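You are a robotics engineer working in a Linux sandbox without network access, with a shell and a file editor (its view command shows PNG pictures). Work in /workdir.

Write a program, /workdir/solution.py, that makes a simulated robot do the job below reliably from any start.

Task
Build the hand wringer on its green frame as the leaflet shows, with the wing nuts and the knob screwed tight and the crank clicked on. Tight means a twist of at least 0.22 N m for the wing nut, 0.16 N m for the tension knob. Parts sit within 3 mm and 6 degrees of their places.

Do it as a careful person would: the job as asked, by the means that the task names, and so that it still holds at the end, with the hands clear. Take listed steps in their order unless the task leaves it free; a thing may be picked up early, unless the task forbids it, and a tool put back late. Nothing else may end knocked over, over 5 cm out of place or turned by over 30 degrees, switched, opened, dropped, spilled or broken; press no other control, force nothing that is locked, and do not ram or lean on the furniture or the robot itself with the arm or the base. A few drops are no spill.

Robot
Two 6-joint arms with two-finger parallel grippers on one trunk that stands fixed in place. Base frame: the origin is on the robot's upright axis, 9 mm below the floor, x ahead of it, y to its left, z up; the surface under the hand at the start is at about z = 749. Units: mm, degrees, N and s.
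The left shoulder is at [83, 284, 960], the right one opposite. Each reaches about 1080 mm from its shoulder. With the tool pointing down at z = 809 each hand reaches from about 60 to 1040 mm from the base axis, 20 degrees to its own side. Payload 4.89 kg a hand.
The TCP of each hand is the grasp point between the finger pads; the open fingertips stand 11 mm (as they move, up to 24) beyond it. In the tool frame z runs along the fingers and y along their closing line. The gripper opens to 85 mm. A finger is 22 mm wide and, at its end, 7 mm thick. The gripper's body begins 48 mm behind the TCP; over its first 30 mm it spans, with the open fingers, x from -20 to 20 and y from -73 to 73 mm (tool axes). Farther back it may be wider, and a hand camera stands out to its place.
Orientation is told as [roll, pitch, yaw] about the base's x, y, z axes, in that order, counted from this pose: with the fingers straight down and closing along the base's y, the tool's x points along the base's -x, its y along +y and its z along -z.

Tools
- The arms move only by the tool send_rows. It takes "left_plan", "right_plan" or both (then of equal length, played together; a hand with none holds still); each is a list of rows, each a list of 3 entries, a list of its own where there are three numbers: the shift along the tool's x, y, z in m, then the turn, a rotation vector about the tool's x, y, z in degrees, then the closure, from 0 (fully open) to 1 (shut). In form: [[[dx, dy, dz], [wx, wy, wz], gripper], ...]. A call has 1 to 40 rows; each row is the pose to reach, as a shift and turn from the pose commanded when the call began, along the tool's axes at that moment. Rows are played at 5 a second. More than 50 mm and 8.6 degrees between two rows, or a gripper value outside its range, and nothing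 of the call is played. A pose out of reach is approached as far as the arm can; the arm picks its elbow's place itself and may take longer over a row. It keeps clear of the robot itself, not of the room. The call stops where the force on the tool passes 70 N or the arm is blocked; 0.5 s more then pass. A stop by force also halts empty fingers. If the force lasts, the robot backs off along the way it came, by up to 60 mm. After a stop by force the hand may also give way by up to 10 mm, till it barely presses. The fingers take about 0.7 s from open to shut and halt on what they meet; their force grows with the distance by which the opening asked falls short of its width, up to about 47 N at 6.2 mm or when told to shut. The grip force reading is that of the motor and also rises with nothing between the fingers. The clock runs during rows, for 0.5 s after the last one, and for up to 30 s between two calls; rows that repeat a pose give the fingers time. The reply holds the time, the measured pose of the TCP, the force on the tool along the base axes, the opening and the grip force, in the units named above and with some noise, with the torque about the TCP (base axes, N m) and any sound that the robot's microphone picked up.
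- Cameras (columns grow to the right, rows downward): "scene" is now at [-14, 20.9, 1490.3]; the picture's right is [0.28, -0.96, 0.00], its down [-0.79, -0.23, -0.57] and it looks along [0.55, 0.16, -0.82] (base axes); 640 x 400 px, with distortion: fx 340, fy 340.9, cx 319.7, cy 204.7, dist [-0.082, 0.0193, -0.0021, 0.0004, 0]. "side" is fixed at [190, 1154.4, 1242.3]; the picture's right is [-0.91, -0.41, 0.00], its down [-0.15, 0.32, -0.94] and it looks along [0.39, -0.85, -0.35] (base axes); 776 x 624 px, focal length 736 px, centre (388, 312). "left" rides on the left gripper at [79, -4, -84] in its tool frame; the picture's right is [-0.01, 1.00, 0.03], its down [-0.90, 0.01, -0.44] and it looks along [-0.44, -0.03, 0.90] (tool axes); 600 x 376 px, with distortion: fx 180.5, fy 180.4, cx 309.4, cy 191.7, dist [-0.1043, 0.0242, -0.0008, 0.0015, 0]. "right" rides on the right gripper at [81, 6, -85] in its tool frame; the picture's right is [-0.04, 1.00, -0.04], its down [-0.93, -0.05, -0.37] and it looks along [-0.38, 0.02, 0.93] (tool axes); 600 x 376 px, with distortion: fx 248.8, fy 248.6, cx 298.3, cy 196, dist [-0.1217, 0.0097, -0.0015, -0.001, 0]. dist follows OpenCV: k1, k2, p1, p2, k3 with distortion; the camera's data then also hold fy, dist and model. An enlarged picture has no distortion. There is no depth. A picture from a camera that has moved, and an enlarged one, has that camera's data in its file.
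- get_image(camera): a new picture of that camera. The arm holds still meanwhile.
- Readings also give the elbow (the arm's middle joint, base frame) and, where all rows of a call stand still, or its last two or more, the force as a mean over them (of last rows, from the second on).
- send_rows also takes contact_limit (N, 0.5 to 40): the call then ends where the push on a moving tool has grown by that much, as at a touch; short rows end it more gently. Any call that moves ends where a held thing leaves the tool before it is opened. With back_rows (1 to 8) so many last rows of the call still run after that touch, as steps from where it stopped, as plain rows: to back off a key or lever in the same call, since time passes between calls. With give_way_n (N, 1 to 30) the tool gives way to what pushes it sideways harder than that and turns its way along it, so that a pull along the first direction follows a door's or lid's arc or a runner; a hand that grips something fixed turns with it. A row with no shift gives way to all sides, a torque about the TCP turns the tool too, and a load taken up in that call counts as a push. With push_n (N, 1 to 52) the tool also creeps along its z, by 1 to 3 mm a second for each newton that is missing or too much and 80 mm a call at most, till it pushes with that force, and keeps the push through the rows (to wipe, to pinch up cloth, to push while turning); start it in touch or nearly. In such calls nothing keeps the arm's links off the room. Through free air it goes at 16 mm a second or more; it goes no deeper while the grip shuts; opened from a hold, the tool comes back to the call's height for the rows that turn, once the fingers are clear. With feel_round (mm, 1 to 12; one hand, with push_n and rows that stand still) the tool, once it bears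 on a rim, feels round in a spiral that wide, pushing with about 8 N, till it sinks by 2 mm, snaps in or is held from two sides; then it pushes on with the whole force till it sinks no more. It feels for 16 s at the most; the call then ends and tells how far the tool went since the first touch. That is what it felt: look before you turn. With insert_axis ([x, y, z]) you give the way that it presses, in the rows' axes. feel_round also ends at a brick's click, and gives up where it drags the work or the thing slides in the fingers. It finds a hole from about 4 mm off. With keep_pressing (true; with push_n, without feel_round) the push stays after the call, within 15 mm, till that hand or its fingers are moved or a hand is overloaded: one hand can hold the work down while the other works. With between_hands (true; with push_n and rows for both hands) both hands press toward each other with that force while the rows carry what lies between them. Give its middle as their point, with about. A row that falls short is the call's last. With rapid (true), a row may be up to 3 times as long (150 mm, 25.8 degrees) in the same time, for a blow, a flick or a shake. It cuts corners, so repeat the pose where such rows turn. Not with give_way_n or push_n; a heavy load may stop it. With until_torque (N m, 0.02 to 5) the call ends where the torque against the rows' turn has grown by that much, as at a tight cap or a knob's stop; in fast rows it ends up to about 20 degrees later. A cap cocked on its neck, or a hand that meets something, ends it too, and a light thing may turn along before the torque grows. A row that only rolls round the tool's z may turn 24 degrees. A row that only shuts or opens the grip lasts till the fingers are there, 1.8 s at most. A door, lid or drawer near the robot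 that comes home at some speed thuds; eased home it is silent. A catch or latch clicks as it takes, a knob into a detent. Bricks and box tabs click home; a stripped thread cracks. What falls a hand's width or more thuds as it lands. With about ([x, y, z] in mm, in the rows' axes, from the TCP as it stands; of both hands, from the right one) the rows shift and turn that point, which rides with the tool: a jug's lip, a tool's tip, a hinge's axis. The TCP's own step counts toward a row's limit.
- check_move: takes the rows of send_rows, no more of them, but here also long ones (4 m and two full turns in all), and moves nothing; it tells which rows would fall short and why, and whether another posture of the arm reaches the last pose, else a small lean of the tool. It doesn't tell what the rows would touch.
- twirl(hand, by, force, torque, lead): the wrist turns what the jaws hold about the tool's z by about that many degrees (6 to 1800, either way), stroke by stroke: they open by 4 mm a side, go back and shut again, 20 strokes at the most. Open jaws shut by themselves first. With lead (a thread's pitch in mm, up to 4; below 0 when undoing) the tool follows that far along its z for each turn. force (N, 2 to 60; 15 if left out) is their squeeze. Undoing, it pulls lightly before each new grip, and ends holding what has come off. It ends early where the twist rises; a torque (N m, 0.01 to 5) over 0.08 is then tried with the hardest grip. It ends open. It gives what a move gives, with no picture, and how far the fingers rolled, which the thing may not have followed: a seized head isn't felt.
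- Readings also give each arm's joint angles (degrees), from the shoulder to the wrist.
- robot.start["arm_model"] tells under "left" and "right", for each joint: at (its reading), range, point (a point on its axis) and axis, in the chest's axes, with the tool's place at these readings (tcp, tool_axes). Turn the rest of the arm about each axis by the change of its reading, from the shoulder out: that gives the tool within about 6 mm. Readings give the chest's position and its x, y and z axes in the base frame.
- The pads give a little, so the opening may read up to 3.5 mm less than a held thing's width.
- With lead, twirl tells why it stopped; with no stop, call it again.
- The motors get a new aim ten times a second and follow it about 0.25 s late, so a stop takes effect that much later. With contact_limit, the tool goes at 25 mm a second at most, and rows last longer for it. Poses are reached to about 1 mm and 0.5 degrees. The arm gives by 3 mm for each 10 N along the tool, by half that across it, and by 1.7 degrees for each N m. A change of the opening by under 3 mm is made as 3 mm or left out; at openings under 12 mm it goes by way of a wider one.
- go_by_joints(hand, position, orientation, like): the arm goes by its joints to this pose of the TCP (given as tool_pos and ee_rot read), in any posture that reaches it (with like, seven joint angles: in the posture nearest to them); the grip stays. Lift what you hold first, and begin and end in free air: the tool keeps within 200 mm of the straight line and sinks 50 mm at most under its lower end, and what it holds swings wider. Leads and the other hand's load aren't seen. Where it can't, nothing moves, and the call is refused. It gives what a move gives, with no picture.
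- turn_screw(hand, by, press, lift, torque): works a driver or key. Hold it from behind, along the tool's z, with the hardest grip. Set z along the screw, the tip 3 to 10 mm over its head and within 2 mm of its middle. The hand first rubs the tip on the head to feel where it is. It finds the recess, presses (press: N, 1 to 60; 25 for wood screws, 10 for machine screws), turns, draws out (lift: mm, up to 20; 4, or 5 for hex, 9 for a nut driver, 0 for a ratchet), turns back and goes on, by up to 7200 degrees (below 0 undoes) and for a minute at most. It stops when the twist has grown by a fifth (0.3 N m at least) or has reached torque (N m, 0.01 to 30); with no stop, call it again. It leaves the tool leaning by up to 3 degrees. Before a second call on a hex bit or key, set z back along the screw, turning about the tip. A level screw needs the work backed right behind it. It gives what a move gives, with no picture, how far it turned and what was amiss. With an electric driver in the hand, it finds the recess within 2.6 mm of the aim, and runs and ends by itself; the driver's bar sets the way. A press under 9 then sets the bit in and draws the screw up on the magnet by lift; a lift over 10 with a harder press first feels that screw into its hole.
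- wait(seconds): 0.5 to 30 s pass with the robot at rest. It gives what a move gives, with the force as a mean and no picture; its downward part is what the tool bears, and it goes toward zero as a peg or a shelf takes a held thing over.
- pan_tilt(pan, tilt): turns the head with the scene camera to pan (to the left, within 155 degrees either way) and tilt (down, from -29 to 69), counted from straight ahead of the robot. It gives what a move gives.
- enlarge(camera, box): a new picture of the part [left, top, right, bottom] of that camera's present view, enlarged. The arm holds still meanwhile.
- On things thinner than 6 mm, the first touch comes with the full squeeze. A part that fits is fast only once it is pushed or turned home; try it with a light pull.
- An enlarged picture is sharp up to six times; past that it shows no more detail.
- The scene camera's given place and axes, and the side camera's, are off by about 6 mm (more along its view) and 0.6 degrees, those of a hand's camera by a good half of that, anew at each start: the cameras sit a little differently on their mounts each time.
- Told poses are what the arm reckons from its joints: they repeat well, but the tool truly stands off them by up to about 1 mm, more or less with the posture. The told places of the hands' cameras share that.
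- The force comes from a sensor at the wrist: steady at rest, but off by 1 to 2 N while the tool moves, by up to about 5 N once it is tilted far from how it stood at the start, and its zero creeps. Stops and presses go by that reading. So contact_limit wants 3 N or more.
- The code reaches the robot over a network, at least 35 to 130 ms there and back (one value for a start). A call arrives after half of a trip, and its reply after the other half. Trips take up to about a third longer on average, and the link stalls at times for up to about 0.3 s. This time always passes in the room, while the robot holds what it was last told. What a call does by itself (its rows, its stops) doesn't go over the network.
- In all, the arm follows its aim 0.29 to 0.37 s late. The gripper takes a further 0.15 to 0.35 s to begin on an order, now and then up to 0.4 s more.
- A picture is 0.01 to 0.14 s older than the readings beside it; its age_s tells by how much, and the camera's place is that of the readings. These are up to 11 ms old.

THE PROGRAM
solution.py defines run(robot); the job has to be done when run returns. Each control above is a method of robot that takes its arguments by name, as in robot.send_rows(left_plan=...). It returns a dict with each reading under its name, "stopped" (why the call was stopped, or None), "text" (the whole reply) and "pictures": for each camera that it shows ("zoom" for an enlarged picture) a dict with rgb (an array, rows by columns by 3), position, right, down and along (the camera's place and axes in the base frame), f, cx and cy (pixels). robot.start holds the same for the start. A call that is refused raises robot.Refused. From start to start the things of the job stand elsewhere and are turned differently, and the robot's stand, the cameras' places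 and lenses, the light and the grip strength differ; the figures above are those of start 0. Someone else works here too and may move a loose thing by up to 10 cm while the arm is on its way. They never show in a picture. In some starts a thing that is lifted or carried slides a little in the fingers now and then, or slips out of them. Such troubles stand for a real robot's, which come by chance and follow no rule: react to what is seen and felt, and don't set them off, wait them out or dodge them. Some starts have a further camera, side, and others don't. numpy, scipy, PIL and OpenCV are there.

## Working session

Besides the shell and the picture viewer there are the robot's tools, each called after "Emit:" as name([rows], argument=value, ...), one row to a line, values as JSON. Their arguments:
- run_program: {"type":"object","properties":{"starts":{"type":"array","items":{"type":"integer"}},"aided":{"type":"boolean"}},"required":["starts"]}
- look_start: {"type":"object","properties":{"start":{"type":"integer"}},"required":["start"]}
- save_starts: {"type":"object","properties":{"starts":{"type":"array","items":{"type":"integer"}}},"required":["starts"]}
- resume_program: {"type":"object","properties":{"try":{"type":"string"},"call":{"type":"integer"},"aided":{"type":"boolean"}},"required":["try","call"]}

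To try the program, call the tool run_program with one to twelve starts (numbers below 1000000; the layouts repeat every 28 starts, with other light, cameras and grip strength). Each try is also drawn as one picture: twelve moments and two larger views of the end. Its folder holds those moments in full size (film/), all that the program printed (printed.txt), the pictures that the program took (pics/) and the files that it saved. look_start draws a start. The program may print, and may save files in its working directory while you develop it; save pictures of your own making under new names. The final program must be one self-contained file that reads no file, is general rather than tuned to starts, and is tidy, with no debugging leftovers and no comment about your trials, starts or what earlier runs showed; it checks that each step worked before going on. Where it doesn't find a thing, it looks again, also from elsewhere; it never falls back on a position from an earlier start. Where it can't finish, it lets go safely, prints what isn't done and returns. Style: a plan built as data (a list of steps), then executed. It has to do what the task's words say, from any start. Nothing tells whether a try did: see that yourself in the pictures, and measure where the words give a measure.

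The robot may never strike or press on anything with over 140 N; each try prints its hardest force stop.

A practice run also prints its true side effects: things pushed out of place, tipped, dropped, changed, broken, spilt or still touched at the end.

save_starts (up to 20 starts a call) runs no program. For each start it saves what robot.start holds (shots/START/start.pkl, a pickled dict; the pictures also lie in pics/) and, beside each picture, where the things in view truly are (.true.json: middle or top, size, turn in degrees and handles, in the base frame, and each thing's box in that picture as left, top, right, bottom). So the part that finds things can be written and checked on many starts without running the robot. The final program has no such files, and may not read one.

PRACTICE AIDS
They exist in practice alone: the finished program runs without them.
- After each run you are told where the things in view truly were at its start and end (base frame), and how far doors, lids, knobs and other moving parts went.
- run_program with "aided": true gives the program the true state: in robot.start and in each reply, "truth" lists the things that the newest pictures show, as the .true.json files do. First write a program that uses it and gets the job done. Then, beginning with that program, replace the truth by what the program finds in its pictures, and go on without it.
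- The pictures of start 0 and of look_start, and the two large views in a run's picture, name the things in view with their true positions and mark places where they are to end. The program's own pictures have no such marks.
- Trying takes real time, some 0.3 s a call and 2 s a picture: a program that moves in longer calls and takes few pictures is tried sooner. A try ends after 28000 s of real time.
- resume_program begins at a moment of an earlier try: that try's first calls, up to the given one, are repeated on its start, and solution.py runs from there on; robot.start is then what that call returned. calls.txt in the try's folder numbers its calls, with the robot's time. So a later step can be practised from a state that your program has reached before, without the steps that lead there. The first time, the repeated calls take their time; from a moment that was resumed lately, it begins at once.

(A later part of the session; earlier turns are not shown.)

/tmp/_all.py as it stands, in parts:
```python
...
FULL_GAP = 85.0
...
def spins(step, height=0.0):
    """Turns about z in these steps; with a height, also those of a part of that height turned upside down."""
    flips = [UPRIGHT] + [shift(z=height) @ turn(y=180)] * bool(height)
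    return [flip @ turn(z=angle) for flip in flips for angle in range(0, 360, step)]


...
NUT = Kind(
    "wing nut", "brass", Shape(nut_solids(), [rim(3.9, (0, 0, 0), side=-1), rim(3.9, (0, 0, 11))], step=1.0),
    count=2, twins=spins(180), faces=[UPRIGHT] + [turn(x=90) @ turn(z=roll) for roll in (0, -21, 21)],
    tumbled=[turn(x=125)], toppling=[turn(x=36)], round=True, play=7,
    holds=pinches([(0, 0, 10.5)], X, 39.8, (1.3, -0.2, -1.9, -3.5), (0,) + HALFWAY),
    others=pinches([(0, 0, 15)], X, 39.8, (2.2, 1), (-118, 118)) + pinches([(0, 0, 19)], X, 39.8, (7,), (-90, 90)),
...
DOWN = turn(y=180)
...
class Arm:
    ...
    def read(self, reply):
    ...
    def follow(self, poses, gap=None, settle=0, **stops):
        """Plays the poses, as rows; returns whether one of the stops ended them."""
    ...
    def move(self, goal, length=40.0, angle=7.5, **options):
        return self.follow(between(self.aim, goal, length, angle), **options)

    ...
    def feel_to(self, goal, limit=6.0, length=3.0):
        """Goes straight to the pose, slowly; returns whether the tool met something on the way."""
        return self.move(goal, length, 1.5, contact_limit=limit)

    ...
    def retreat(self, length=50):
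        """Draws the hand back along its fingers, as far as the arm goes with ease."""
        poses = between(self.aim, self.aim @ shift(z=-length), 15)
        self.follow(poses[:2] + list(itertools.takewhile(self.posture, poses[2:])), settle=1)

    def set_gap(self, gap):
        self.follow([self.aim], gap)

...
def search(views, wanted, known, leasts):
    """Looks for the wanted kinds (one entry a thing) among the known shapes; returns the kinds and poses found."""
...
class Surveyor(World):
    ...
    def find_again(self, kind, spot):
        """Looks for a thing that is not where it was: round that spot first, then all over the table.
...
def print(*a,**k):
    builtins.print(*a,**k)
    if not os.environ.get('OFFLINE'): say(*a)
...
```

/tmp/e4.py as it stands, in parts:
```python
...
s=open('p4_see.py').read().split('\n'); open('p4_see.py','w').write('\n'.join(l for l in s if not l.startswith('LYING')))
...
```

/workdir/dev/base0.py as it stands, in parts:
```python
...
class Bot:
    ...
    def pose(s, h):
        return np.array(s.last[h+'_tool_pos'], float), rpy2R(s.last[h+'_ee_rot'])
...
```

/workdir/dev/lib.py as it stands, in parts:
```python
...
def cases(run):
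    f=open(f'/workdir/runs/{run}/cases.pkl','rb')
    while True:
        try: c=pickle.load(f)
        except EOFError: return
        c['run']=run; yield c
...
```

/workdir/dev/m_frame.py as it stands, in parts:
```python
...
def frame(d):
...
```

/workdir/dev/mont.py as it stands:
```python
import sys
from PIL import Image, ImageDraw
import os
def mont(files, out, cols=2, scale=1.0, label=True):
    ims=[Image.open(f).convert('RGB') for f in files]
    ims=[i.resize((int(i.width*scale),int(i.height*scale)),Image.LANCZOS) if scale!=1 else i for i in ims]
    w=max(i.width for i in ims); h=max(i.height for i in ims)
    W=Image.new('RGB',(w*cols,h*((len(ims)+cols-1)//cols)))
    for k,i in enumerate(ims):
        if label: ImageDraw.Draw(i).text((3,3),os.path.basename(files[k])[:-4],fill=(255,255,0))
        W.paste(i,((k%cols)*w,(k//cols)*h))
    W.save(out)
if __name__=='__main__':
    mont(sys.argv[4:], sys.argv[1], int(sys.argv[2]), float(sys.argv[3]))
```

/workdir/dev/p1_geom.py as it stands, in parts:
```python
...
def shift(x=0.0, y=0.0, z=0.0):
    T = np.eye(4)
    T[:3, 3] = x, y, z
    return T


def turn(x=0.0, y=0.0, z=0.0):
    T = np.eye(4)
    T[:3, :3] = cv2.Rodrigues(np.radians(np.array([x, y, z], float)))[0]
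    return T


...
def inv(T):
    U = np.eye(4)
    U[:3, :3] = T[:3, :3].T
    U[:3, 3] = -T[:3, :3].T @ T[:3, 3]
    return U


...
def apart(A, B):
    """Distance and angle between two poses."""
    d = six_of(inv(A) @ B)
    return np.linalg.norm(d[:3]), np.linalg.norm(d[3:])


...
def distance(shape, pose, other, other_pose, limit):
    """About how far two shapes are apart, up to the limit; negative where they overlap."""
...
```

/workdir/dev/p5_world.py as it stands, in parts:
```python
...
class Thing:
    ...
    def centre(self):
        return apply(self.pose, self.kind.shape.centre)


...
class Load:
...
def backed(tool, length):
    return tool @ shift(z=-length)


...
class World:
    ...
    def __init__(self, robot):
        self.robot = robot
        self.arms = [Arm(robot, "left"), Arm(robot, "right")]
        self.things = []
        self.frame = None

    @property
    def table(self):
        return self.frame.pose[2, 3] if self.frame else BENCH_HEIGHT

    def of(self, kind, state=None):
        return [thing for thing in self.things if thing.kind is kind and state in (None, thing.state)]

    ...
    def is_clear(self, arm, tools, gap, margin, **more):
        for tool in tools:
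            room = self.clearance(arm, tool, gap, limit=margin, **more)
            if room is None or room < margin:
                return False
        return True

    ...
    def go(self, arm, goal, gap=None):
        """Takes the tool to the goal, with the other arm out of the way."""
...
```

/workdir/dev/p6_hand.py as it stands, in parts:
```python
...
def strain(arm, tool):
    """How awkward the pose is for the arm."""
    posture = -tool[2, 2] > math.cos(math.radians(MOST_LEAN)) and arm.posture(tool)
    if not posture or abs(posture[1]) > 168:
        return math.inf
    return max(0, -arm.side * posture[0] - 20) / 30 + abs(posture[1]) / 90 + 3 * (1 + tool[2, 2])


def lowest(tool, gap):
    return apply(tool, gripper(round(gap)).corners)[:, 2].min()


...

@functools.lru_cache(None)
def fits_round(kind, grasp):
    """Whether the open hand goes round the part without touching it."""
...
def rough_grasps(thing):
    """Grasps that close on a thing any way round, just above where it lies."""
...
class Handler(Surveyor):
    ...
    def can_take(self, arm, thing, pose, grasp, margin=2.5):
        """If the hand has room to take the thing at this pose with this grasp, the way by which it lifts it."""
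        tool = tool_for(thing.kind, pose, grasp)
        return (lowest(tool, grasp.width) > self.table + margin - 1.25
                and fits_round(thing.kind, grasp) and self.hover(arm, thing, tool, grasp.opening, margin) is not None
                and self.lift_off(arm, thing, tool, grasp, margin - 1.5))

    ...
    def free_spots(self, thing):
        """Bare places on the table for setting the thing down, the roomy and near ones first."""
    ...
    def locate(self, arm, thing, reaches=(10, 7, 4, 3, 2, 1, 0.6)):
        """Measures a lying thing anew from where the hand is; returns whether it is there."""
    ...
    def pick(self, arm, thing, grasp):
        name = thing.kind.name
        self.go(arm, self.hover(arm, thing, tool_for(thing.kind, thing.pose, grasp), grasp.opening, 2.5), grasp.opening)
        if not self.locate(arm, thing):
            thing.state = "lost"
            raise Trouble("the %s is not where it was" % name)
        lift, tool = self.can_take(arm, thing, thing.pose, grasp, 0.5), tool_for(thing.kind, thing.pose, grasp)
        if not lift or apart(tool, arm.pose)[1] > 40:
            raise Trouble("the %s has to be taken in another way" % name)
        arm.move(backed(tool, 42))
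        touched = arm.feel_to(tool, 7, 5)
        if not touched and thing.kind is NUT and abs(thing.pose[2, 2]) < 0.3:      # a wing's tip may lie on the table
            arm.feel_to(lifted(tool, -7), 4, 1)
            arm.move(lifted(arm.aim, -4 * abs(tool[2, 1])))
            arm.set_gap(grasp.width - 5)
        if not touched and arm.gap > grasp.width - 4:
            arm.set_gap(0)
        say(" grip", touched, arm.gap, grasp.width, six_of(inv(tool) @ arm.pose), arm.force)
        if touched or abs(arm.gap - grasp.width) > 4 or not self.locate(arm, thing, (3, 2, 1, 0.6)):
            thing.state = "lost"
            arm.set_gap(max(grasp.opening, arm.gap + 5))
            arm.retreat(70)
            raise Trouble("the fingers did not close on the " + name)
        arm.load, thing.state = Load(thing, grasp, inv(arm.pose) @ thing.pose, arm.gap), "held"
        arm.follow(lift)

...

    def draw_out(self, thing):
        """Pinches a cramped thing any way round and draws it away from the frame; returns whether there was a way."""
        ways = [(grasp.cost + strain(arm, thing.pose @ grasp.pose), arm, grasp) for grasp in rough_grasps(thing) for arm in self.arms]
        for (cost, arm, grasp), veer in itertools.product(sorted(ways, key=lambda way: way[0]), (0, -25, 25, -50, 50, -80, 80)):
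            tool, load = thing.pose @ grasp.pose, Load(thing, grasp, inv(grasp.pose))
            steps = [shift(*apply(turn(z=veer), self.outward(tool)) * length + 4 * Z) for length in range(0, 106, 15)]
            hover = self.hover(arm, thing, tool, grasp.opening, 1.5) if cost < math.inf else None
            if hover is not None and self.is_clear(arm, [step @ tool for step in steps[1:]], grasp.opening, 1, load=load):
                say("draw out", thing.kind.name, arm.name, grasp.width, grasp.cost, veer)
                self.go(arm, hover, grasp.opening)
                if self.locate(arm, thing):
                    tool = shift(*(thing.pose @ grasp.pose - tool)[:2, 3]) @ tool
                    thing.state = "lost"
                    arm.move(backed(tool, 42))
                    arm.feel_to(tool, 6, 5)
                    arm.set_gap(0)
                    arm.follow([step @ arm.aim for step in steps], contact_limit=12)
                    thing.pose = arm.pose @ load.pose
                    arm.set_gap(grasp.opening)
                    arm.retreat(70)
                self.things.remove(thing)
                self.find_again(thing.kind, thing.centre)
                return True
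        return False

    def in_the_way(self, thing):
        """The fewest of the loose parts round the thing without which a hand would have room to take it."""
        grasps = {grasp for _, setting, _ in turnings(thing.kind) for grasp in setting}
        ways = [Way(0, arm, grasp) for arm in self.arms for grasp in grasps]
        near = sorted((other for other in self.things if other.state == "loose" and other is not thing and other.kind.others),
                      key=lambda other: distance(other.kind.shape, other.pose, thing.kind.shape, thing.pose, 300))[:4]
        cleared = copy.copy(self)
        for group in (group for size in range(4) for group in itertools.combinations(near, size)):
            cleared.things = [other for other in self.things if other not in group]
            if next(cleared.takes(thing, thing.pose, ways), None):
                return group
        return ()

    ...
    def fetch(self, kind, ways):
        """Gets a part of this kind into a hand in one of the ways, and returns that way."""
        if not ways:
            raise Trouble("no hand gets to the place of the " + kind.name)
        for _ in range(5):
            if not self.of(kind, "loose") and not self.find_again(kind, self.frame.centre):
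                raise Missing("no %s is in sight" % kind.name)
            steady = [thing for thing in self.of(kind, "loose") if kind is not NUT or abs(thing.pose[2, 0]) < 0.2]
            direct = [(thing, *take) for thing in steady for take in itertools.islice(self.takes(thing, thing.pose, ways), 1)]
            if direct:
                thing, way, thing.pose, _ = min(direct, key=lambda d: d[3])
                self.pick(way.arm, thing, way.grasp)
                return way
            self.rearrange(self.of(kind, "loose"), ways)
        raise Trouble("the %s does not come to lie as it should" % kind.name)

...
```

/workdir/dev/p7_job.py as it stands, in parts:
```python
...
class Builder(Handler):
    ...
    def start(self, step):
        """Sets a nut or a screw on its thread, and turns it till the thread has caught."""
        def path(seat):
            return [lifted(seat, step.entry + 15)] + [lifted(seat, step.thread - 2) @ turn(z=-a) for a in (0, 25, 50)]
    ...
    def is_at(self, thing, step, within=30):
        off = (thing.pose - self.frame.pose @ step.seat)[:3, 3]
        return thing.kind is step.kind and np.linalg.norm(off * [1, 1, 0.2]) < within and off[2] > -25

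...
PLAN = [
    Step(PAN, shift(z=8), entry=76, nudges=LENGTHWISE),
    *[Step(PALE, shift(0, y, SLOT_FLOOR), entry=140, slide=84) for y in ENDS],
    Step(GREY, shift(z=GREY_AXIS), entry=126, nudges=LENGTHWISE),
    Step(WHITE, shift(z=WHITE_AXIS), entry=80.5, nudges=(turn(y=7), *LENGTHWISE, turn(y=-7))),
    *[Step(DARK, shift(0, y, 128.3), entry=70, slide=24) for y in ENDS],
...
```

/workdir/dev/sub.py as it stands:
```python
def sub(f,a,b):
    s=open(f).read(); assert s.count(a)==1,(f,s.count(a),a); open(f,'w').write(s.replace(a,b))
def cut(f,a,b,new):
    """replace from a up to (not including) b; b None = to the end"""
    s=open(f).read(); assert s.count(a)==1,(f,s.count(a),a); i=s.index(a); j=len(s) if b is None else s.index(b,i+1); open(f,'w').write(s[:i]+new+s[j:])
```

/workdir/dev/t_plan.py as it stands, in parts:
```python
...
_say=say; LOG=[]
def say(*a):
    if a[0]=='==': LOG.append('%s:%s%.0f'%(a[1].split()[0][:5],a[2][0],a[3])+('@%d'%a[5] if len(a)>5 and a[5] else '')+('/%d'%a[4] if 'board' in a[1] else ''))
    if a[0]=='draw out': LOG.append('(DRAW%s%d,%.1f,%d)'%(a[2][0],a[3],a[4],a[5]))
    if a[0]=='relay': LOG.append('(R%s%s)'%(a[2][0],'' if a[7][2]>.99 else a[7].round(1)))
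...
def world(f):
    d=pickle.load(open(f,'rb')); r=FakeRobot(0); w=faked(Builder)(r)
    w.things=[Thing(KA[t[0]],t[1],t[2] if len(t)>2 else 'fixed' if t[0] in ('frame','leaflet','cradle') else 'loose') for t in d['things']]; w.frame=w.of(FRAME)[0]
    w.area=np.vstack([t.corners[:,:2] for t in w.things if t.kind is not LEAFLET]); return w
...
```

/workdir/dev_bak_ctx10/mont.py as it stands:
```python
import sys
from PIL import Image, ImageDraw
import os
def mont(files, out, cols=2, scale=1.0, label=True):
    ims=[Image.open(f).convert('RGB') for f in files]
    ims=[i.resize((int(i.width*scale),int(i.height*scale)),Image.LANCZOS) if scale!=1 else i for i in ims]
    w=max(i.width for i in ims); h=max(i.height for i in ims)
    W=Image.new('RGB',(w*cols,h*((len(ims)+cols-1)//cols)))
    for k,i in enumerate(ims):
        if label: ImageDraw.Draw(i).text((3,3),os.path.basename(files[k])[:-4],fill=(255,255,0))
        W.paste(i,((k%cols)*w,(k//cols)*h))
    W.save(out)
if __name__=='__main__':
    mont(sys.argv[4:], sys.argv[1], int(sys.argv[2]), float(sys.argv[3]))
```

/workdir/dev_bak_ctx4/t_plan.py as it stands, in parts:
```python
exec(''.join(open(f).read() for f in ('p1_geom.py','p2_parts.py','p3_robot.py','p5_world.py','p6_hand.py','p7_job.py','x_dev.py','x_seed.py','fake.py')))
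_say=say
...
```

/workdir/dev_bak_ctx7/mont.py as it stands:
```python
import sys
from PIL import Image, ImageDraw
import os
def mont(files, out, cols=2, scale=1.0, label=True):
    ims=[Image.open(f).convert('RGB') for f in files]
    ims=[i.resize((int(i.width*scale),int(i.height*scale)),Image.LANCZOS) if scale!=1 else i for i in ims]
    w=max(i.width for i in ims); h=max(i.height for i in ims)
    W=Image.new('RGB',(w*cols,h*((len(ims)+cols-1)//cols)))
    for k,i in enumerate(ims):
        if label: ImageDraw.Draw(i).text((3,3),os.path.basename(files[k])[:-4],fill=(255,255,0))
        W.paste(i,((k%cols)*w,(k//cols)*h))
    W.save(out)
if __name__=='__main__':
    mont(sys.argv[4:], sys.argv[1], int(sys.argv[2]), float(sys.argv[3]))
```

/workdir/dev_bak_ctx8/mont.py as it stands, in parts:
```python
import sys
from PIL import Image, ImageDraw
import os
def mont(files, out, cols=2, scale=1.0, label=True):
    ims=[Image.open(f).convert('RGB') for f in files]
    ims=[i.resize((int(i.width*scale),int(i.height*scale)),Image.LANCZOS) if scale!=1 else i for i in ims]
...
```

```bash
cd /workdir/runs/037_start245 && python3 ../../dev/mont.py /tmp/a.jpg 2 0.9 d451*.jpg d475*.jpg d485*.jpg d495*.jpg; cd /workdir/dev; python3 nuts.py 037 | cut -c1-250
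```

```text
037_230 g40.0 ==l4 f f t | < taken in another way.> R[0. 0.59 0.81] g39.6 sd g40.0 ==l0 f t |
037_231 g39.9 ==l4 f t | DRAW R[0. 0. 1.] g51.9 sd R[0. 0.59 0.81] g39.9 sd g39.9 ==l0 f t |
037_234 g40.0 ==l5 f t | R[0. 1. 0.] g40.0 sd R[0. 0. 1.] g40.0 sd g40.0 ==l0 f t |
037_235 R[0. 1. 0.] g40.0 sd R[0. 0. 1.] < taken in another way.> R[0. 0.59 0.81] g40.0 sd g40.0 ==l0 f t | DRAW DRAW DRAW R[0. 0. 1.] g40.0 sd g40.0 ==l0 f t |
037_245 R[0. 1. 0.] g40.1 sd R[0. 0. 1.] g40.1 sd g40.1 ==l0 f t | DRAW R[0. 1. 0.] g35.1 <close on the wing nut.> R[0. 1. 0.] POP R[0. 1. 0.] POP R[0. 1. 0.] POP R[0. 1. 0.] POP DRAW DRAW DRAW DRAW DRAW <e to lie as it should.> DRAW DRAW DRAW DRAW <
037_247 g40.0 ==l5 f f t | R[0. 1. 0.] g40.0 sd R[0. 0. 1.] g40.0 sd g40.0 ==l0 f t |
037_248 g40.0 ==l5 f t | DRAW R[0. 0. 1.] g40.0 sd g40.0 ==l0 f t |
037_249 g40.0 ==r3 f t | DRAW R[0. 0. 1.] g40.0 sd g40.0 ==l0 f t |
```

View /tmp/a.jpg

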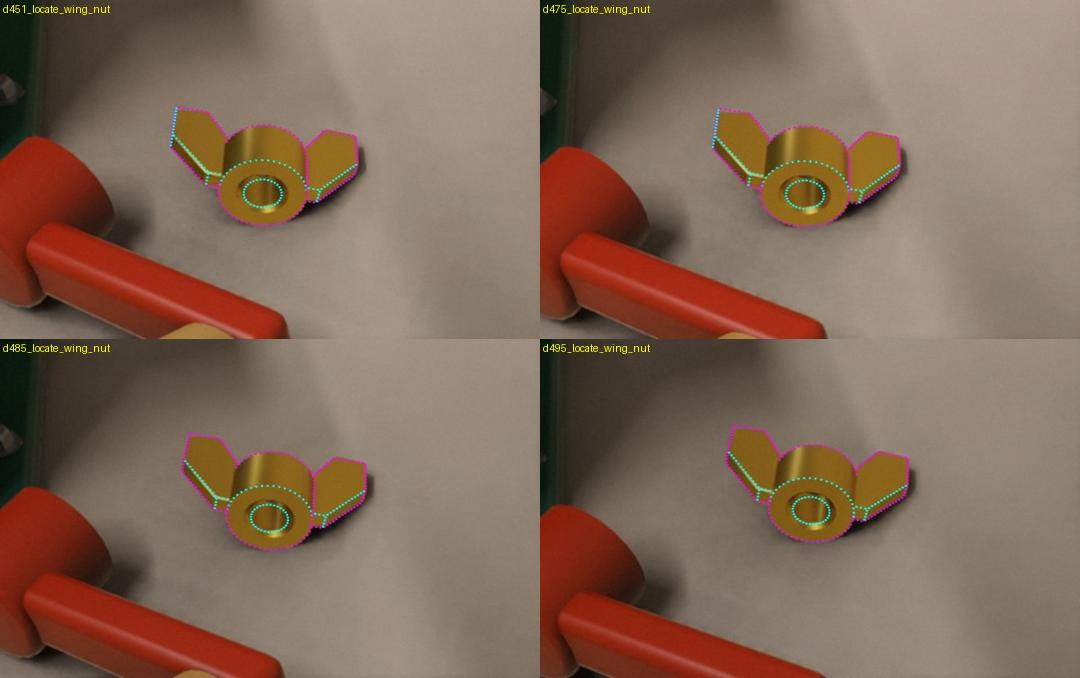

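```bash
cd /workdir/dev && cat nuts.py; cat > rolled.py <<'E'
# outcome of nut grips by grasp type and roll
exec(open('lib.py').read()); import re,collections
out=collections.defaultdict(list)
for R in sorted(r for n in sys.argv[1:] for r in glob.glob(f'/workdir/runs/{n}_*')):
    run=R.split('/')[-1]
    if not os.path.exists(R+'/cases.pkl'): continue
    C=[c for c in cases(run) if c['kind']=='wing nut']
    for a,b in zip(C,C[1:]):
        if a['what']=='locate' and a['gap']>44:
            P=a['after']; T=a['tool']
            if abs(P[2,2])>0.3: continue
            if abs(T[:3,1]@P[:3,2])>0.2: continue
            tilt=round(math.degrees(math.acos(-T[:3,2]@P[:3,2]))/4)*4; rolled=abs(P[2,0])>0.2
            ok=b['what']=='locate' and b['gap']<44 and b['n']-a['n']<9
            out[rolled,tilt].append('%s%.0f'%('+' if ok else 'FAIL',math.degrees(math.asin(abs(T[2,1])))))
for k in sorted(out): print(k,' '.join(out[k]))
E
python3 rolled.py 036 037
```

```text
import sys,glob,re
for R in sorted(r for n in sys.argv[1:] for r in glob.glob(f'/workdir/runs/{n}_*')):
    try: L=open(R+'/log.txt').read().split('\n')
    except: continue
    on=False; out=[]
    for l in L:
        if l.startswith('DONE top bridge'): on=True; continue
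        if 'tension knob' in l and on: break
        if not on: continue
        w=l.split()
        if l.startswith('relay'): out.append('R%s%s'%(w[-0+6] if 0 else '',re.sub(r' +',' ',l[l.rindex('['):])))
        elif l.startswith('draw out'): out.append('DRAW')
        elif l.startswith(' grip'): out.append('g'+w[2]+('T' if w[1]=='True' else ''))
        elif l.startswith('== '): out.append('==%s%.0f'%(w[3][0],float(w[4])))
        elif l.startswith('  SLIP'): m=re.search(r'(-?[\d.]+) ([\d.]+) \[',l); out.append('SLIP(%s,%s)'%(w[1],m.group(1)))
        elif l.startswith(' feed'): out.append('f')
        elif l.startswith(' turned'): out.append('t')
        elif l.startswith(' set down'): out.append('sd')
        elif l.startswith('DONE'): out.append('|')
        elif 'stopped in row 1' in l: out.append('POP')
        elif l.startswith('Fitting') and 'slipped' not in l: out.append('<'+l[21:].strip()[-22:]+'>')
    print(R[-12:].replace('start',''),' '.join(out)[:330])
(np.False_, 36) +0
(np.False_, 44) +0 +0 +0
(np.False_, 52) +0 +0 FAIL0 +0 +0
(np.False_, 88) +0 +0 +0
(np.False_, 92) +0 +0 +0 +0
(np.False_, 116) +0 +0 +0
(np.False_, 120) +0
(np.True_, 32) FAIL0
(np.True_, 36) FAIL0 FAIL0 FAIL0 FAIL1 FAIL0 FAIL0 FAIL0 FAIL0 FAIL0 FAIL0 FAIL0 +13
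(np.True_, 40) FAIL0 FAIL0 FAIL0 FAIL0 FAIL0 FAIL0 FAIL0
(np.True_, 44) +15 +8 +11 FAIL0 +14 FAIL7 FAIL0 FAIL0 FAIL0 +12 +13 +13
(np.True_, 48) FAIL0
(np.True_, 52) +11 FAIL0 +16 +14 FAIL0 +18 +14 +8 +15 FAIL0 +9 FAIL0 FAIL0 +13 FAIL0 +7 +17 FAIL0 +13 +6 FAIL0 +13 FAIL0 +13 FAIL0 +10 +8 +18 FAIL0 +13 +12 +8 FAIL0 +16 +15 +12 FAIL0 +5 +15 +12 +8 FAIL0 +16 +9 +7 FAIL0 +17 +15 FAIL0 +11 +9 +17 +14 +13 FAIL11 +12
(np.True_, 56) FAIL0 FAIL0
(np.True_, 88) FAIL0 +8 FAIL0 +9 +7 +11 +11 FAIL0 +8 +9 +12 FAIL0 +16 +12
(np.True_, 92) +13 FAIL0 FAIL0 FAIL0 FAIL0 +7 FAIL0 FAIL0 +11 FAIL0 +13 FAIL0 FAIL0
(np.True_, 116) FAIL8 FAIL14 FAIL13 FAIL14
(np.True_, 120) FAIL0 FAIL17 FAIL0 FAIL0 FAIL13 FAIL13 FAIL0
```

```bash
cd /workdir/dev && cat fake.py t_plan.py; head -15 p1_geom.py; ls ../runs/037_start245/state*
```

```text
# offline stand-in: perfect motion, no pictures; used to test planning only
class FakeRobot:
    Refused=type('Refused',(Exception,),{})
    def __init__(s,n):
        s.start=pickle.load(open(f'/workdir/shots/{n}/start.pkl','rb')); s.state=dict(s.start); s.rows=0; s.calls=0; s.w=None; s._n=0
        s.T={}
        for a in ('left','right'):
            T=shift(*s.start[a+'_tool_pos']); T[:3,:3]=Rotation.from_euler('xyz',s.start[a+'_ee_rot'],degrees=True).as_matrix()@DOWN[:3,:3]; s.T[a]=T
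    def send_rows(s,left_plan=None,right_plan=None,**k):
        s.calls+=1
        for a,rows in (('left',left_plan),('right',right_plan)):
            if not rows: continue
            assert len(rows)<=40
            P=[np.eye(4)]+[motion(np.r_[np.array(r[0])*1000,r[1]]) for r in rows]
            for A,B in zip(P,P[1:]):
                d,an=apart(A,B); d6=six_of(inv(A)@B)
                assert d<=50.01 and (an<=8.6 or (d<.5 and an<=24 and np.linalg.norm(d6[3:5])<.3)),(d,an)
            s.rows+=len(rows); s.T[a]=s.T[a]@P[-1]
            s.state[a+'_tool_pos']=list(s.T[a][:3,3]); s.state[a+'_ee_rot']=list(Rotation.from_matrix((s.T[a]@inv(DOWN))[:3,:3]).as_euler('xyz',degrees=True))
            s.state[a+'_finger_gap']=max(85*(1-rows[-1][2]),getattr(s,'width',0))
        s.state['stopped']='touch' if k.get('contact_limit') and getattr(s,'touch',0) else None
        return dict(s.state)
    def wait(s,**k): return dict(s.state)
def faked(cls):
    class F(cls):
        def locate(s,arm,thing,*a): return True
        def pick(s,arm,thing,grasp): s.robot.width=grasp.width; super().pick(arm,thing,grasp)
        def measure_load(s,arm,also=()): return type('P',(),{'tool':np.eye(4)})
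        def sight(s,arm,points): return s.frame.pose
        def sits(s,arm,thing,seat): thing.pose=seat; return True
        def stands(s,*a): return True
        def let_go(s,*a): s.robot.width=0; super().let_go(*a)
        def set_down(s,arm,rest):
            t=arm.load.thing; super().set_down(arm,rest)
            if any(np.allclose(rest[2,:3],f[2,:3]) for f in t.kind.toppling): t.pose=shift(*rest[:2,3],s.table)@turn(z=heading(rest[:3,1])-90)@t.kind.faces[0]
        def draw_out(s,thing): s.drawn=thing; return super().draw_out(thing)
        def find_again(s,*a):
            t=getattr(s,'drawn',None); s.drawn=None
            if t and t not in s.things: t.state='loose'; t.pose=lifted(t.pose,-4); s.things.append(t); return True
            return False
        def press_on(s,step,thing):
            seat = s.frame.pose @ step.seat
            s.prod(thing, apply(seat, [(0, -31, 0)]), seat[:3, 1] * [1, 1, 0])
    return F
# offline planning test: python3 t_plan.py sweep.pkl...
exec(open('/workdir/dev/lib.py').read()); exec(open('/workdir/dev/fake.py').read())
_say=say; LOG=[]
def say(*a):
    if a[0]=='==': LOG.append('%s:%s%.0f'%(a[1].split()[0][:5],a[2][0],a[3])+('@%d'%a[5] if len(a)>5 and a[5] else '')+('/%d'%a[4] if 'board' in a[1] else ''))
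    if a[0]=='draw out': LOG.append('(DRAW%s%d,%.1f,%d)'%(a[2][0],a[3],a[4],a[5]))
    if a[0]=='relay': LOG.append('(R%s%s)'%(a[2][0],'' if a[7][2]>.99 else a[7].round(1)))
def dbg(*a): pass
Arm.look=lambda *a: None
World.screens=lambda *a: []
def refine(v,s,pose,*a): return pose,1
KA={k.name:k for k in globals().values() if isinstance(k,Kind)}
def world(f):
    d=pickle.load(open(f,'rb')); r=FakeRobot(0); w=faked(Builder)(r)
    w.things=[Thing(KA[t[0]],t[1],t[2] if len(t)>2 else 'fixed' if t[0] in ('frame','leaflet','cradle') else 'loose') for t in d['things']]; w.frame=w.of(FRAME)[0]
    w.area=np.vstack([t.corners[:,:2] for t in w.things if t.kind is not LEAFLET]); return w
if __name__=='__main__':
  for f in sys.argv[1:]:
    w=world(f); LOG.clear(); t0=time.process_time()
    for step in PLAN:
        t=time.process_time()
        try:
            getattr(w,step.put)(step)
            if step.secure=='tighten':
                a,pa=w.way_over([t for t in w.of(step.kind,'fitted') if w.is_at(t,step)][0],w.arms); w.go(a,pa[0],53); w.go(a,pa[1]); LOG.append('T%s%.0f'%(a.name[0],np.linalg.norm(lean_and_yaw(pa[2])[0])))
            if step.secure and step.secure!='tighten': getattr(w,step.secure)(step,[t for t in w.of(step.kind,'fitted') if w.is_at(t,step)][0])
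        except (Trouble,ValueError,IndexError) as e:
            LOG.append('FAIL[%s: %s]'%(step.kind.name,e))
            for a in w.arms: a.load=None
        t=time.process_time()-t
        if t>8: LOG.append('cpu%d'%t)
    _say(f.split('/')[-2],[k.name for k in w.missing()],' '.join(LOG),'|',round(time.process_time()-t0),w.robot.rows)
import copy
import functools
import itertools
import math
from dataclasses import dataclass, replace

import cv2
import numpy as np
from scipy.optimize import least_squares
from scipy.spatial import ConvexHull, KDTree
from scipy.spatial.transform import Rotation


# ---------------------------------------------------------------- poses (4 x 4 matrices, mm and degrees)

../runs/037_start245/state_10.pkl
../runs/037_start245/state_11.pkl
../runs/037_start245/state_12.pkl
../runs/037_start245/state_13.pkl
../runs/037_start245/state_14.pkl
../runs/037_start245/state_15.pkl
../runs/037_start245/state_16.pkl
../runs/037_start245/state_17.pkl
../runs/037_start245/state_18.pkl
../runs/037_start245/state_6.pkl
../runs/037_start245/state_7.pkl
../runs/037_start245/state_8.pkl
../runs/037_start245/state_9.pkl
../runs/037_start245/state_cal.pkl
```

```bash
cd /workdir/dev && PYTHONPATH=. python3 - <<'E'
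from sub import *
sub('p1_geom.py','import functools\n','import functools\nimport heapq\n')
sub('p6_hand.py','''@functools.lru_cache(None)
def fits_round(''','''def is_rolled(kind, pose):
    """Whether it is a wing nut that has rolled onto the tip of one wing."""
    return kind is NUT and abs(pose[2, 0]) > 0.2


@functools.lru_cache(None)
def fits_round(''')
sub('p6_hand.py','''        return (lowest(tool, grasp.width) > self.table + margin - 1.25
                and fits_round''','''        misses = sum(apart(tool @ spin, other)[0] < 20 and apart(tool @ spin, other)[1] < 7.5 for other in self.misses for spin in spins(180))
        if misses > 1 or (is_rolled(thing.kind, pose) and grasp.pose[2, 2] > 0.2):
            return None
        return (lowest(tool, grasp.width) > self.table + margin - 1.25
                and fits_round''')
sub('p6_hand.py','if kind is not NUT or abs(thing.pose[2, 0]) < 0.2]','if not is_rolled(kind, thing.pose)]')
sub('p6_hand.py','''        arm.move(backed(tool, 42))
        touched = arm.feel_to(tool, 7, 5)''','''        self.misses.append(tool)
        arm.move(backed(tool, 42))
        touched = arm.feel_to(tool, 7, 5)''')
sub('p6_hand.py','''        arm.load, thing.state = Load(thing, grasp, inv(arm.pose) @ thing.pose, arm.gap), "held"
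''','''        self.misses.pop()
        arm.load, thing.state = Load(thing, grasp, inv(arm.pose) @ thing.pose, arm.gap), "held"
''')
sub('p5_world.py','''        self.frame = None

''','''        self.frame = None
        self.area = None          # points that span the part of the table which is in use
        self.misses = []          # poses of the tools at which the fingers got no hold

''')
cut('p6_hand.py','    def draw_out(self','    def in_the_way(self','''    def is_open(self, spot, thing):
        """Whether a hand has room to lean every way over this spot of the table."""
        tools = [shift(*spot, self.table + 30) @ turn(*lean) @ DOWN for lean in 25 * np.array([X, -X, Y, -Y])]
        return any(self.is_clear(arm, tools, FULL_GAP, 3, skip=[thing], floor=False) for arm in self.arms)

    def way_out(self, arm, load, goals):
        """The shifts by which the hand draws a thing, just above the table, as near as it gets to one of the goals;
        and how far from that it ends."""
        tool, ways, front, seen = load.thing.pose @ load.grasp.pose, [(math.inf, [])], [(0, (0, 0), [])], {(0, 0)}
        while front and len(seen) < 450 and ways[-1][0] > 20:
            far, cell, way = heapq.heappop(front)
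            ways += [(far, way)] * (math.hypot(*cell) > 70)
            for x, y in set(itertools.product(*((v - 20, v, v + 20) for v in cell))) - seen:
                seen.add((x, y))
                steps = [shift((x + cell[0]) / 2, (y + cell[1]) / 2, 4), shift(x, y, 4)]
                if self.is_clear(arm, [step @ tool for step in steps], load.grasp.opening, min(math.hypot(x, y) / 20, 6), load=load, floor=False):
                    heapq.heappush(front, (np.linalg.norm(goals - load.thing.centre[:2] - (x, y), axis=1).min(), (x, y), way + steps))
        return min(ways, key=lambda way: way[0])[::-1]

    def draw_out(self, thing):
        """Pinches a cramped thing any way round and draws it to an open spot; returns whether there was a way."""
        spots = [spot for spot in self.free_spots(thing) if np.linalg.norm(spot - thing.centre[:2]) > 80]
        goals, plans = np.array([spot for spot in spots if self.is_open(spot, thing)] or spots), []
        ways = [(grasp.cost + strain(arm, thing.pose @ grasp.pose), arm, grasp) for grasp in rough_grasps(thing) for arm in self.arms]
        for cost, arm, grasp in sorted(ways, key=lambda way: way[0]):
            hover = self.hover(arm, thing, thing.pose @ grasp.pose, grasp.opening, 1.5) if cost < math.inf else None
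            if hover is not None:
                steps, far = self.way_out(arm, Load(thing, grasp, inv(grasp.pose)), goals)
                plans += [(far, arm, grasp, hover, steps)] * bool(steps)
                if far <= 20 or len(plans) > 9:
                    break
        if not plans:
            return False
        far, arm, grasp, hover, steps = min(plans, key=lambda plan: plan[0])
        say("draw out", thing.kind.name, arm.name, grasp.width, grasp.cost, len(steps), far, steps[-1][:2, 3])
        tool = thing.pose @ grasp.pose
        self.go(arm, hover, grasp.opening)
        if self.locate(arm, thing):
            tool = shift(*(thing.pose @ grasp.pose - tool)[:2, 3]) @ tool
            thing.state = "lost"
            arm.move(backed(tool, 42))
            arm.feel_to(tool, 6, 5)
            arm.set_gap(0)
            if arm.gap > 1.5:
                arm.follow([step @ arm.aim for step in steps], contact_limit=12)
            thing.pose = arm.pose @ inv(grasp.pose)
            arm.set_gap(max(grasp.opening, arm.gap + 8))
            arm.retreat(70)
        self.things.remove(thing)
        self.find_again(thing.kind, thing.centre)
        return True

''')
sub('p5_world.py',"misses = []          # poses of the tools at","misses = []          # the tools' poses at")
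E
cat > t_draw.py <<'E'
# offline: nuts rolled at random places near the frame; count moves
exec(open('/workdir/dev/t_plan.py').read().split("if __name__")[0])
rng=np.random.default_rng(int(sys.argv[2])); f=sys.argv[1]
for trial in range(int(sys.argv[3])):
    w=world(f); n=w.of(NUT,'loose')[0]; LOG.clear()
    for t in w.of(NUT,'loose')[1:]: w.things.remove(t)
    while trial:
        p=w.frame.pose[:2,3]+rng.uniform((-130,-200),(190,230))
        n.pose=shift(*p,w.table)@turn(z=rng.uniform(0,360))@NUT.faces[2]
        if all(distance(NUT.shape,n.pose,t.kind.shape,t.pose,5)>=5 for t in w.things if t is not n): break
    step=[s for s in PLAN if s.kind is NUT and not any(w.is_at(t,s) for t in w.of(NUT,'fitted'))][0]
    at=(n.centre-w.frame.centre)[:2].round(); t0=time.process_time()
    try: w.start(step)
    except Trouble as e: LOG.append('FAIL %s'%e)
    _say(at,' '.join(LOG),round(time.process_time()-t0))
E
python3 t_draw.py ../runs/037_start245/state_7.pkl 0 12 2>&1 | cut -c1-200 &
python3 t_draw.py ../runs/037_start235/state_7.pkl 1 12 2>&1 | cut -c1-200 > /tmp/o2; wait; echo; cat /tmp/o2
```

```text
[ -92. -209.] (Rr[0. 1. 0.]) wing:l4 4
[ 73. -99.] (DRAWl21,4.1,44) (DRAWl21,4.1,44) (DRAWl21,4.1,44) (DRAWl21,4.1,44) (DRAWl21,4.1,44) FAIL the wing nut does not come to lie as it should 20
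[-126.  134.] (Rl) wing:l0 2
[168. 136.] (Rl) wing:l0 4
[ 143. -201.] (Rr) wing:l0 3
[-75. 156.] (Rl) wing:l0 2
[-91.  73.] (Rl) wing:l0 3
[ 66. -50.] (Rl[0.  0.6 0.8]) wing:l0 3
[183.  80.] (DRAWl25,3.6,28) (DRAWl25,3.6,28) (DRAWl25,3.6,28) (DRAWl25,3.6,28) (DRAWl25,3.6,28) FAIL the wing nut does not come to lie as it should 8
[ 89. -48.] (DRAWl23,3.3,44) (DRAWl23,4.3,38) (DRAWl23,4.3,38) (DRAWl23,4.3,38) (DRAWl23,4.3,38) FAIL the wing nut does not come to lie as it should 9
[100.  11.] (DRAWl25,3.5,36) (DRAWl30,4.1,32) (DRAWl34,4.4,34) (DRAWl25,4.5,94) (DRAWl30,5.1,88) FAIL the wing nut does not come to lie as it should 10
[ 24. 167.] (DRAWl38,4.9,10) (DRAWl38,4.9,10) (DRAWl38,4.9,10) (DRAWl38,4.9,10) (DRAWl38,4.9,10) FAIL the wing nut does not come to lie as it should 18

[-53. -54.] (DRAWl38,6.9,30) (DRAWl38,7.4,22) (DRAWl38,7.4,22) (DRAWl38,7.4,22) FAIL there is no room to take the wing nut 29
[ 34. 193.] (Rl) wing:l0 2
[135. -39.] (DRAWl22,3.3,36) (DRAWl22,3.3,36) (DRAWl22,3.3,36) (DRAWl22,3.3,36) (DRAWl22,3.3,36) FAIL the wing nut does not come to lie as it should 16
[-121.  109.] (Rl) wing:l0 2
[ -64. -102.] (Rl) wing:l0 3
[178.  96.] (Rl) wing:l0 2
[  36. -165.] (DRAWr35,4.5,16) (DRAWr21,4.2,16) (DRAWr21,4.2,16) (DRAWr21,4.2,18) (DRAWr35,4.5,18) FAIL the wing nut does not come to lie as it should 24
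[119.  48.] (DRAWl21,3.1,26) (DRAWl21,3.1,26) (DRAWl21,3.1,26) (DRAWl21,3.1,26) (DRAWl21,3.1,26) FAIL the wing nut does not come to lie as it should 20
[-117.   12.] (Rl[0.  0.6 0.8]) wing:l0 2
[-110.   61.] (Rl) wing:l0 2
[-82. 137.] (Rl[0.  0.6 0.8]) wing:l0 2
[ 122. -133.] (DRAWl26,3.6,46) (DRAWr23,3.3,24) (DRAWr23,3.3,26) (DRAWl34,4.5,44) (DRAWr23,3.3,26) FAIL the wing nut does not come to lie as it should 16
```

```bash
cd /workdir/dev && sed -i 's/def draw_out(s,thing): s.drawn=thing;/def draw_out(s,thing): s.drawn=thing; s.robot.width=5;/' fake.py
python3 t_draw.py ../runs/037_start245/state_7.pkl 0 12 2>&1 | cut -c1-200 &
python3 t_draw.py ../runs/037_start235/state_7.pkl 1 12 2>&1 | cut -c1-200 > /tmp/o2; wait; echo; cat /tmp/o2
```

```text
[ -92. -209.] (Rr[0. 1. 0.]) wing:l4 4
[ 73. -99.] (DRAWl21,4.1,44) (Rl[0. 1. 0.]) wing:l4 14
[-126.  134.] (Rl) wing:l0 2
[168. 136.] (Rl) wing:l0 3
[ 143. -201.] (Rr) wing:l0 2
[-75. 156.] (Rl) wing:l0 2
[-91.  73.] (Rl) wing:l0 3
[ 66. -50.] (Rl[0.  0.6 0.8]) wing:l0 3
[183.  80.] (DRAWl25,3.6,28) (Rl) wing:l0 5
[ 89. -48.] (DRAWl23,3.3,44) (Rl[0.  0.6 0.8]) wing:l0 4
[100.  11.] (DRAWl25,3.5,36) (Rl) wing:l0 5
[ 24. 167.] (DRAWl38,4.9,10) (Rl) wing:l0 15

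[-53. -54.] (DRAWl38,6.9,30) (DRAWl23,2.4,8) (Rr) wing:l0 17
[ 34. 193.] (Rl) wing:l0 2
[135. -39.] (DRAWl22,3.3,36) (Rl) wing:l0 11
[-121.  109.] (Rl) wing:l0 2
[ -64. -102.] (Rl) wing:l0 3
[178.  96.] (Rl) wing:l0 2
[  36. -165.] (DRAWr35,4.5,16) (Rl) wing:l0 19
[119.  48.] (DRAWl21,3.1,26) (Rl[0.  0.6 0.8]) wing:l0 16
[-117.   12.] (Rl[0.  0.6 0.8]) wing:l0 2
[-110.   61.] (Rl) wing:l0 2
[-82. 137.] (Rl[0.  0.6 0.8]) wing:l0 2
[ 122. -133.] (DRAWl26,3.6,46) (Rl) wing:l0 8
```

```bash
cd /workdir/dev && cat > near.py <<'E'
# near misses of runs
import sys,glob,re
for R in sorted(r for n in sys.argv[1:] for r in glob.glob(f'/workdir/runs/{n}_*')):
    try: L=open(R+'/log.txt').read().split('\n')
    except: continue
    out=[]; kind=''; feeds=[]; last=None
    for l in L:
        w=l.split(); v=[[float(x) for x in b.replace(',',' ').split()] for b in re.findall(r'\[([-\d. ]+)\]',l)]
        if l.startswith('== '): kind=w[1][:5]
        if l.startswith(' feed'): feeds.append('%.0f'%(v[0][2] if kind!='crank' else -v[0][1]))
        if l.startswith(('DONE','Fitting')):
            if len(feeds)>1: out.append('%s:f(%s)'%(kind,','.join(feeds)))
            feeds=[]
        if l.startswith(' seated') and (float(w[1])<0.7 or float(w[2])>1.8): out.append('%s:seat %s/%s'%(kind,w[1],w[2]))
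        if l.startswith(' seen') and float(w[1])<0.65: out.append('%s:seen %s'%(kind,w[1]))
        if l.startswith(' seen'): h=v[0][2]
        if l.startswith(' guide') and float(w[1])<0.6: out.append('%s:guide %s'%(kind,w[1]))
        if l.startswith(' square') and float(w[1])<0.7: out.append('square %s'%w[1])
        if l.startswith(' locate'):
            s=float(re.search(r'(left|right) ([\d.]+)',l).group(2))
            if s<0.62: out.append('loc %s %s'%(w[1],s))
        if l.startswith('  hidden'): out.append(kind+':hidden')
        if l.startswith((' more',' turn ')): last=float(w[w.index('T')+1])
        if l.startswith(('DONE wing','DONE tens')): out.append('T%.2f@%.1f'%(last,h))
        if l.startswith(' pushed'): out.append('push %s %s %.0fN %s'%(w[1][0],w[2],sum(x*x for x in v[0])**.5,l.split(']')[-1].strip()[:12]))
        if l.startswith(' pressed'): out.append('pressed')
        if l.startswith('survey') and len(l)>14: out.append(l.replace('np.float64',''))
        if l.startswith('calibrated') : out.append('cal%s'%l.split(']')[1].split()[0])
        if l.startswith('BUG'): out.append('BUG')
        if l.startswith('  HEARD') and 'snap' not in l: out.append('HEARD:'+' '.join(w[2:])[:20])
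        if l.startswith('  MISS'): out.append('MISS')
        if l.startswith('  SLIP'): out.append('SLIP(%s dz%.0f)'%(w[1],v[-1][2]))
    print(R[-12:].replace('start',''),' | '.join(out)[:600])
E
python3 near.py 037
```

```text
037_230 cal2.51 | survey [('white roller', (0.43))] [] | coil:seat 0.57/0.64 | gear:hidden | gear:hidden | gear:hidden | gear:hidden | gear:f(10,10,10,9,-1) | wing:f(14,8) | T0.37@0.9 | loc wing 0.21 | T0.39@0.8 | T0.25@1.5 | MISS | push T -2.82 35N snap
037_231 cal4.05 | SLIP(137 dz56) | loc coil 0.53 | loc coil 0.56 | gear:hidden | gear:hidden | gear:hidden | gear:hidden | gear:f(10,10,10,10,-0) | T0.37@0.4 | loc wing 0.24 | T0.38@0.0 | T0.26@1.2 | SLIP(606 dz62) | MISS | MISS | MISS | push T -2.4 43N snap
037_234 cal1.73 | white:f(38,0) | SLIP(209 dz66) | press:seat 0.96/1.95 | T0.40@1.1 | T0.46@0.3 | tensi:f(9,9) | T0.26@1.0 | square 0.68 | push T -3.1 34N snap
037_235 cal1.96 | pale:seat 0.68/1.39 | gear:hidden | gear:hidden | gear:hidden | gear:f(10,9,9,-1) | loc wing 0.24 | T0.39@0.2 | T0.35@-0.0 | T0.26@1.3 | square 0.64 | push T -2.68 33N snap
037_245 cal1.78 | coil:f(40,39,43,41,38,38,43,42,-2) | gear:hidden | gear:f(9,-0) | T0.37@0.7
037_247 cal2.54 | wing:f(16,8) | T0.36@1.4 | T0.35@0.3 | T0.26@1.1 | square 0.65 | MISS | MISS | push T -2.52 45N snap | crank:f(13,13,1)
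037_248 cal1.85 | loc coil 0.56 | coil:seat 0.64/1.05 | gear:hidden | gear:hidden | gear:hidden | gear:hidden | gear:f(10,10,10,10,-0) | T0.45@0.8 | T0.40@0.4 | T0.25@1.4 | square 0.66 | push T -2.08 30N snap
037_249 cal2.07 | HEARD:thud | T0.41@0.5 | T0.48@0.1 | T0.26@1.6 | feed:guide 0.0 | MISS | MISS | MISS | push T -2.92 38N snap
```

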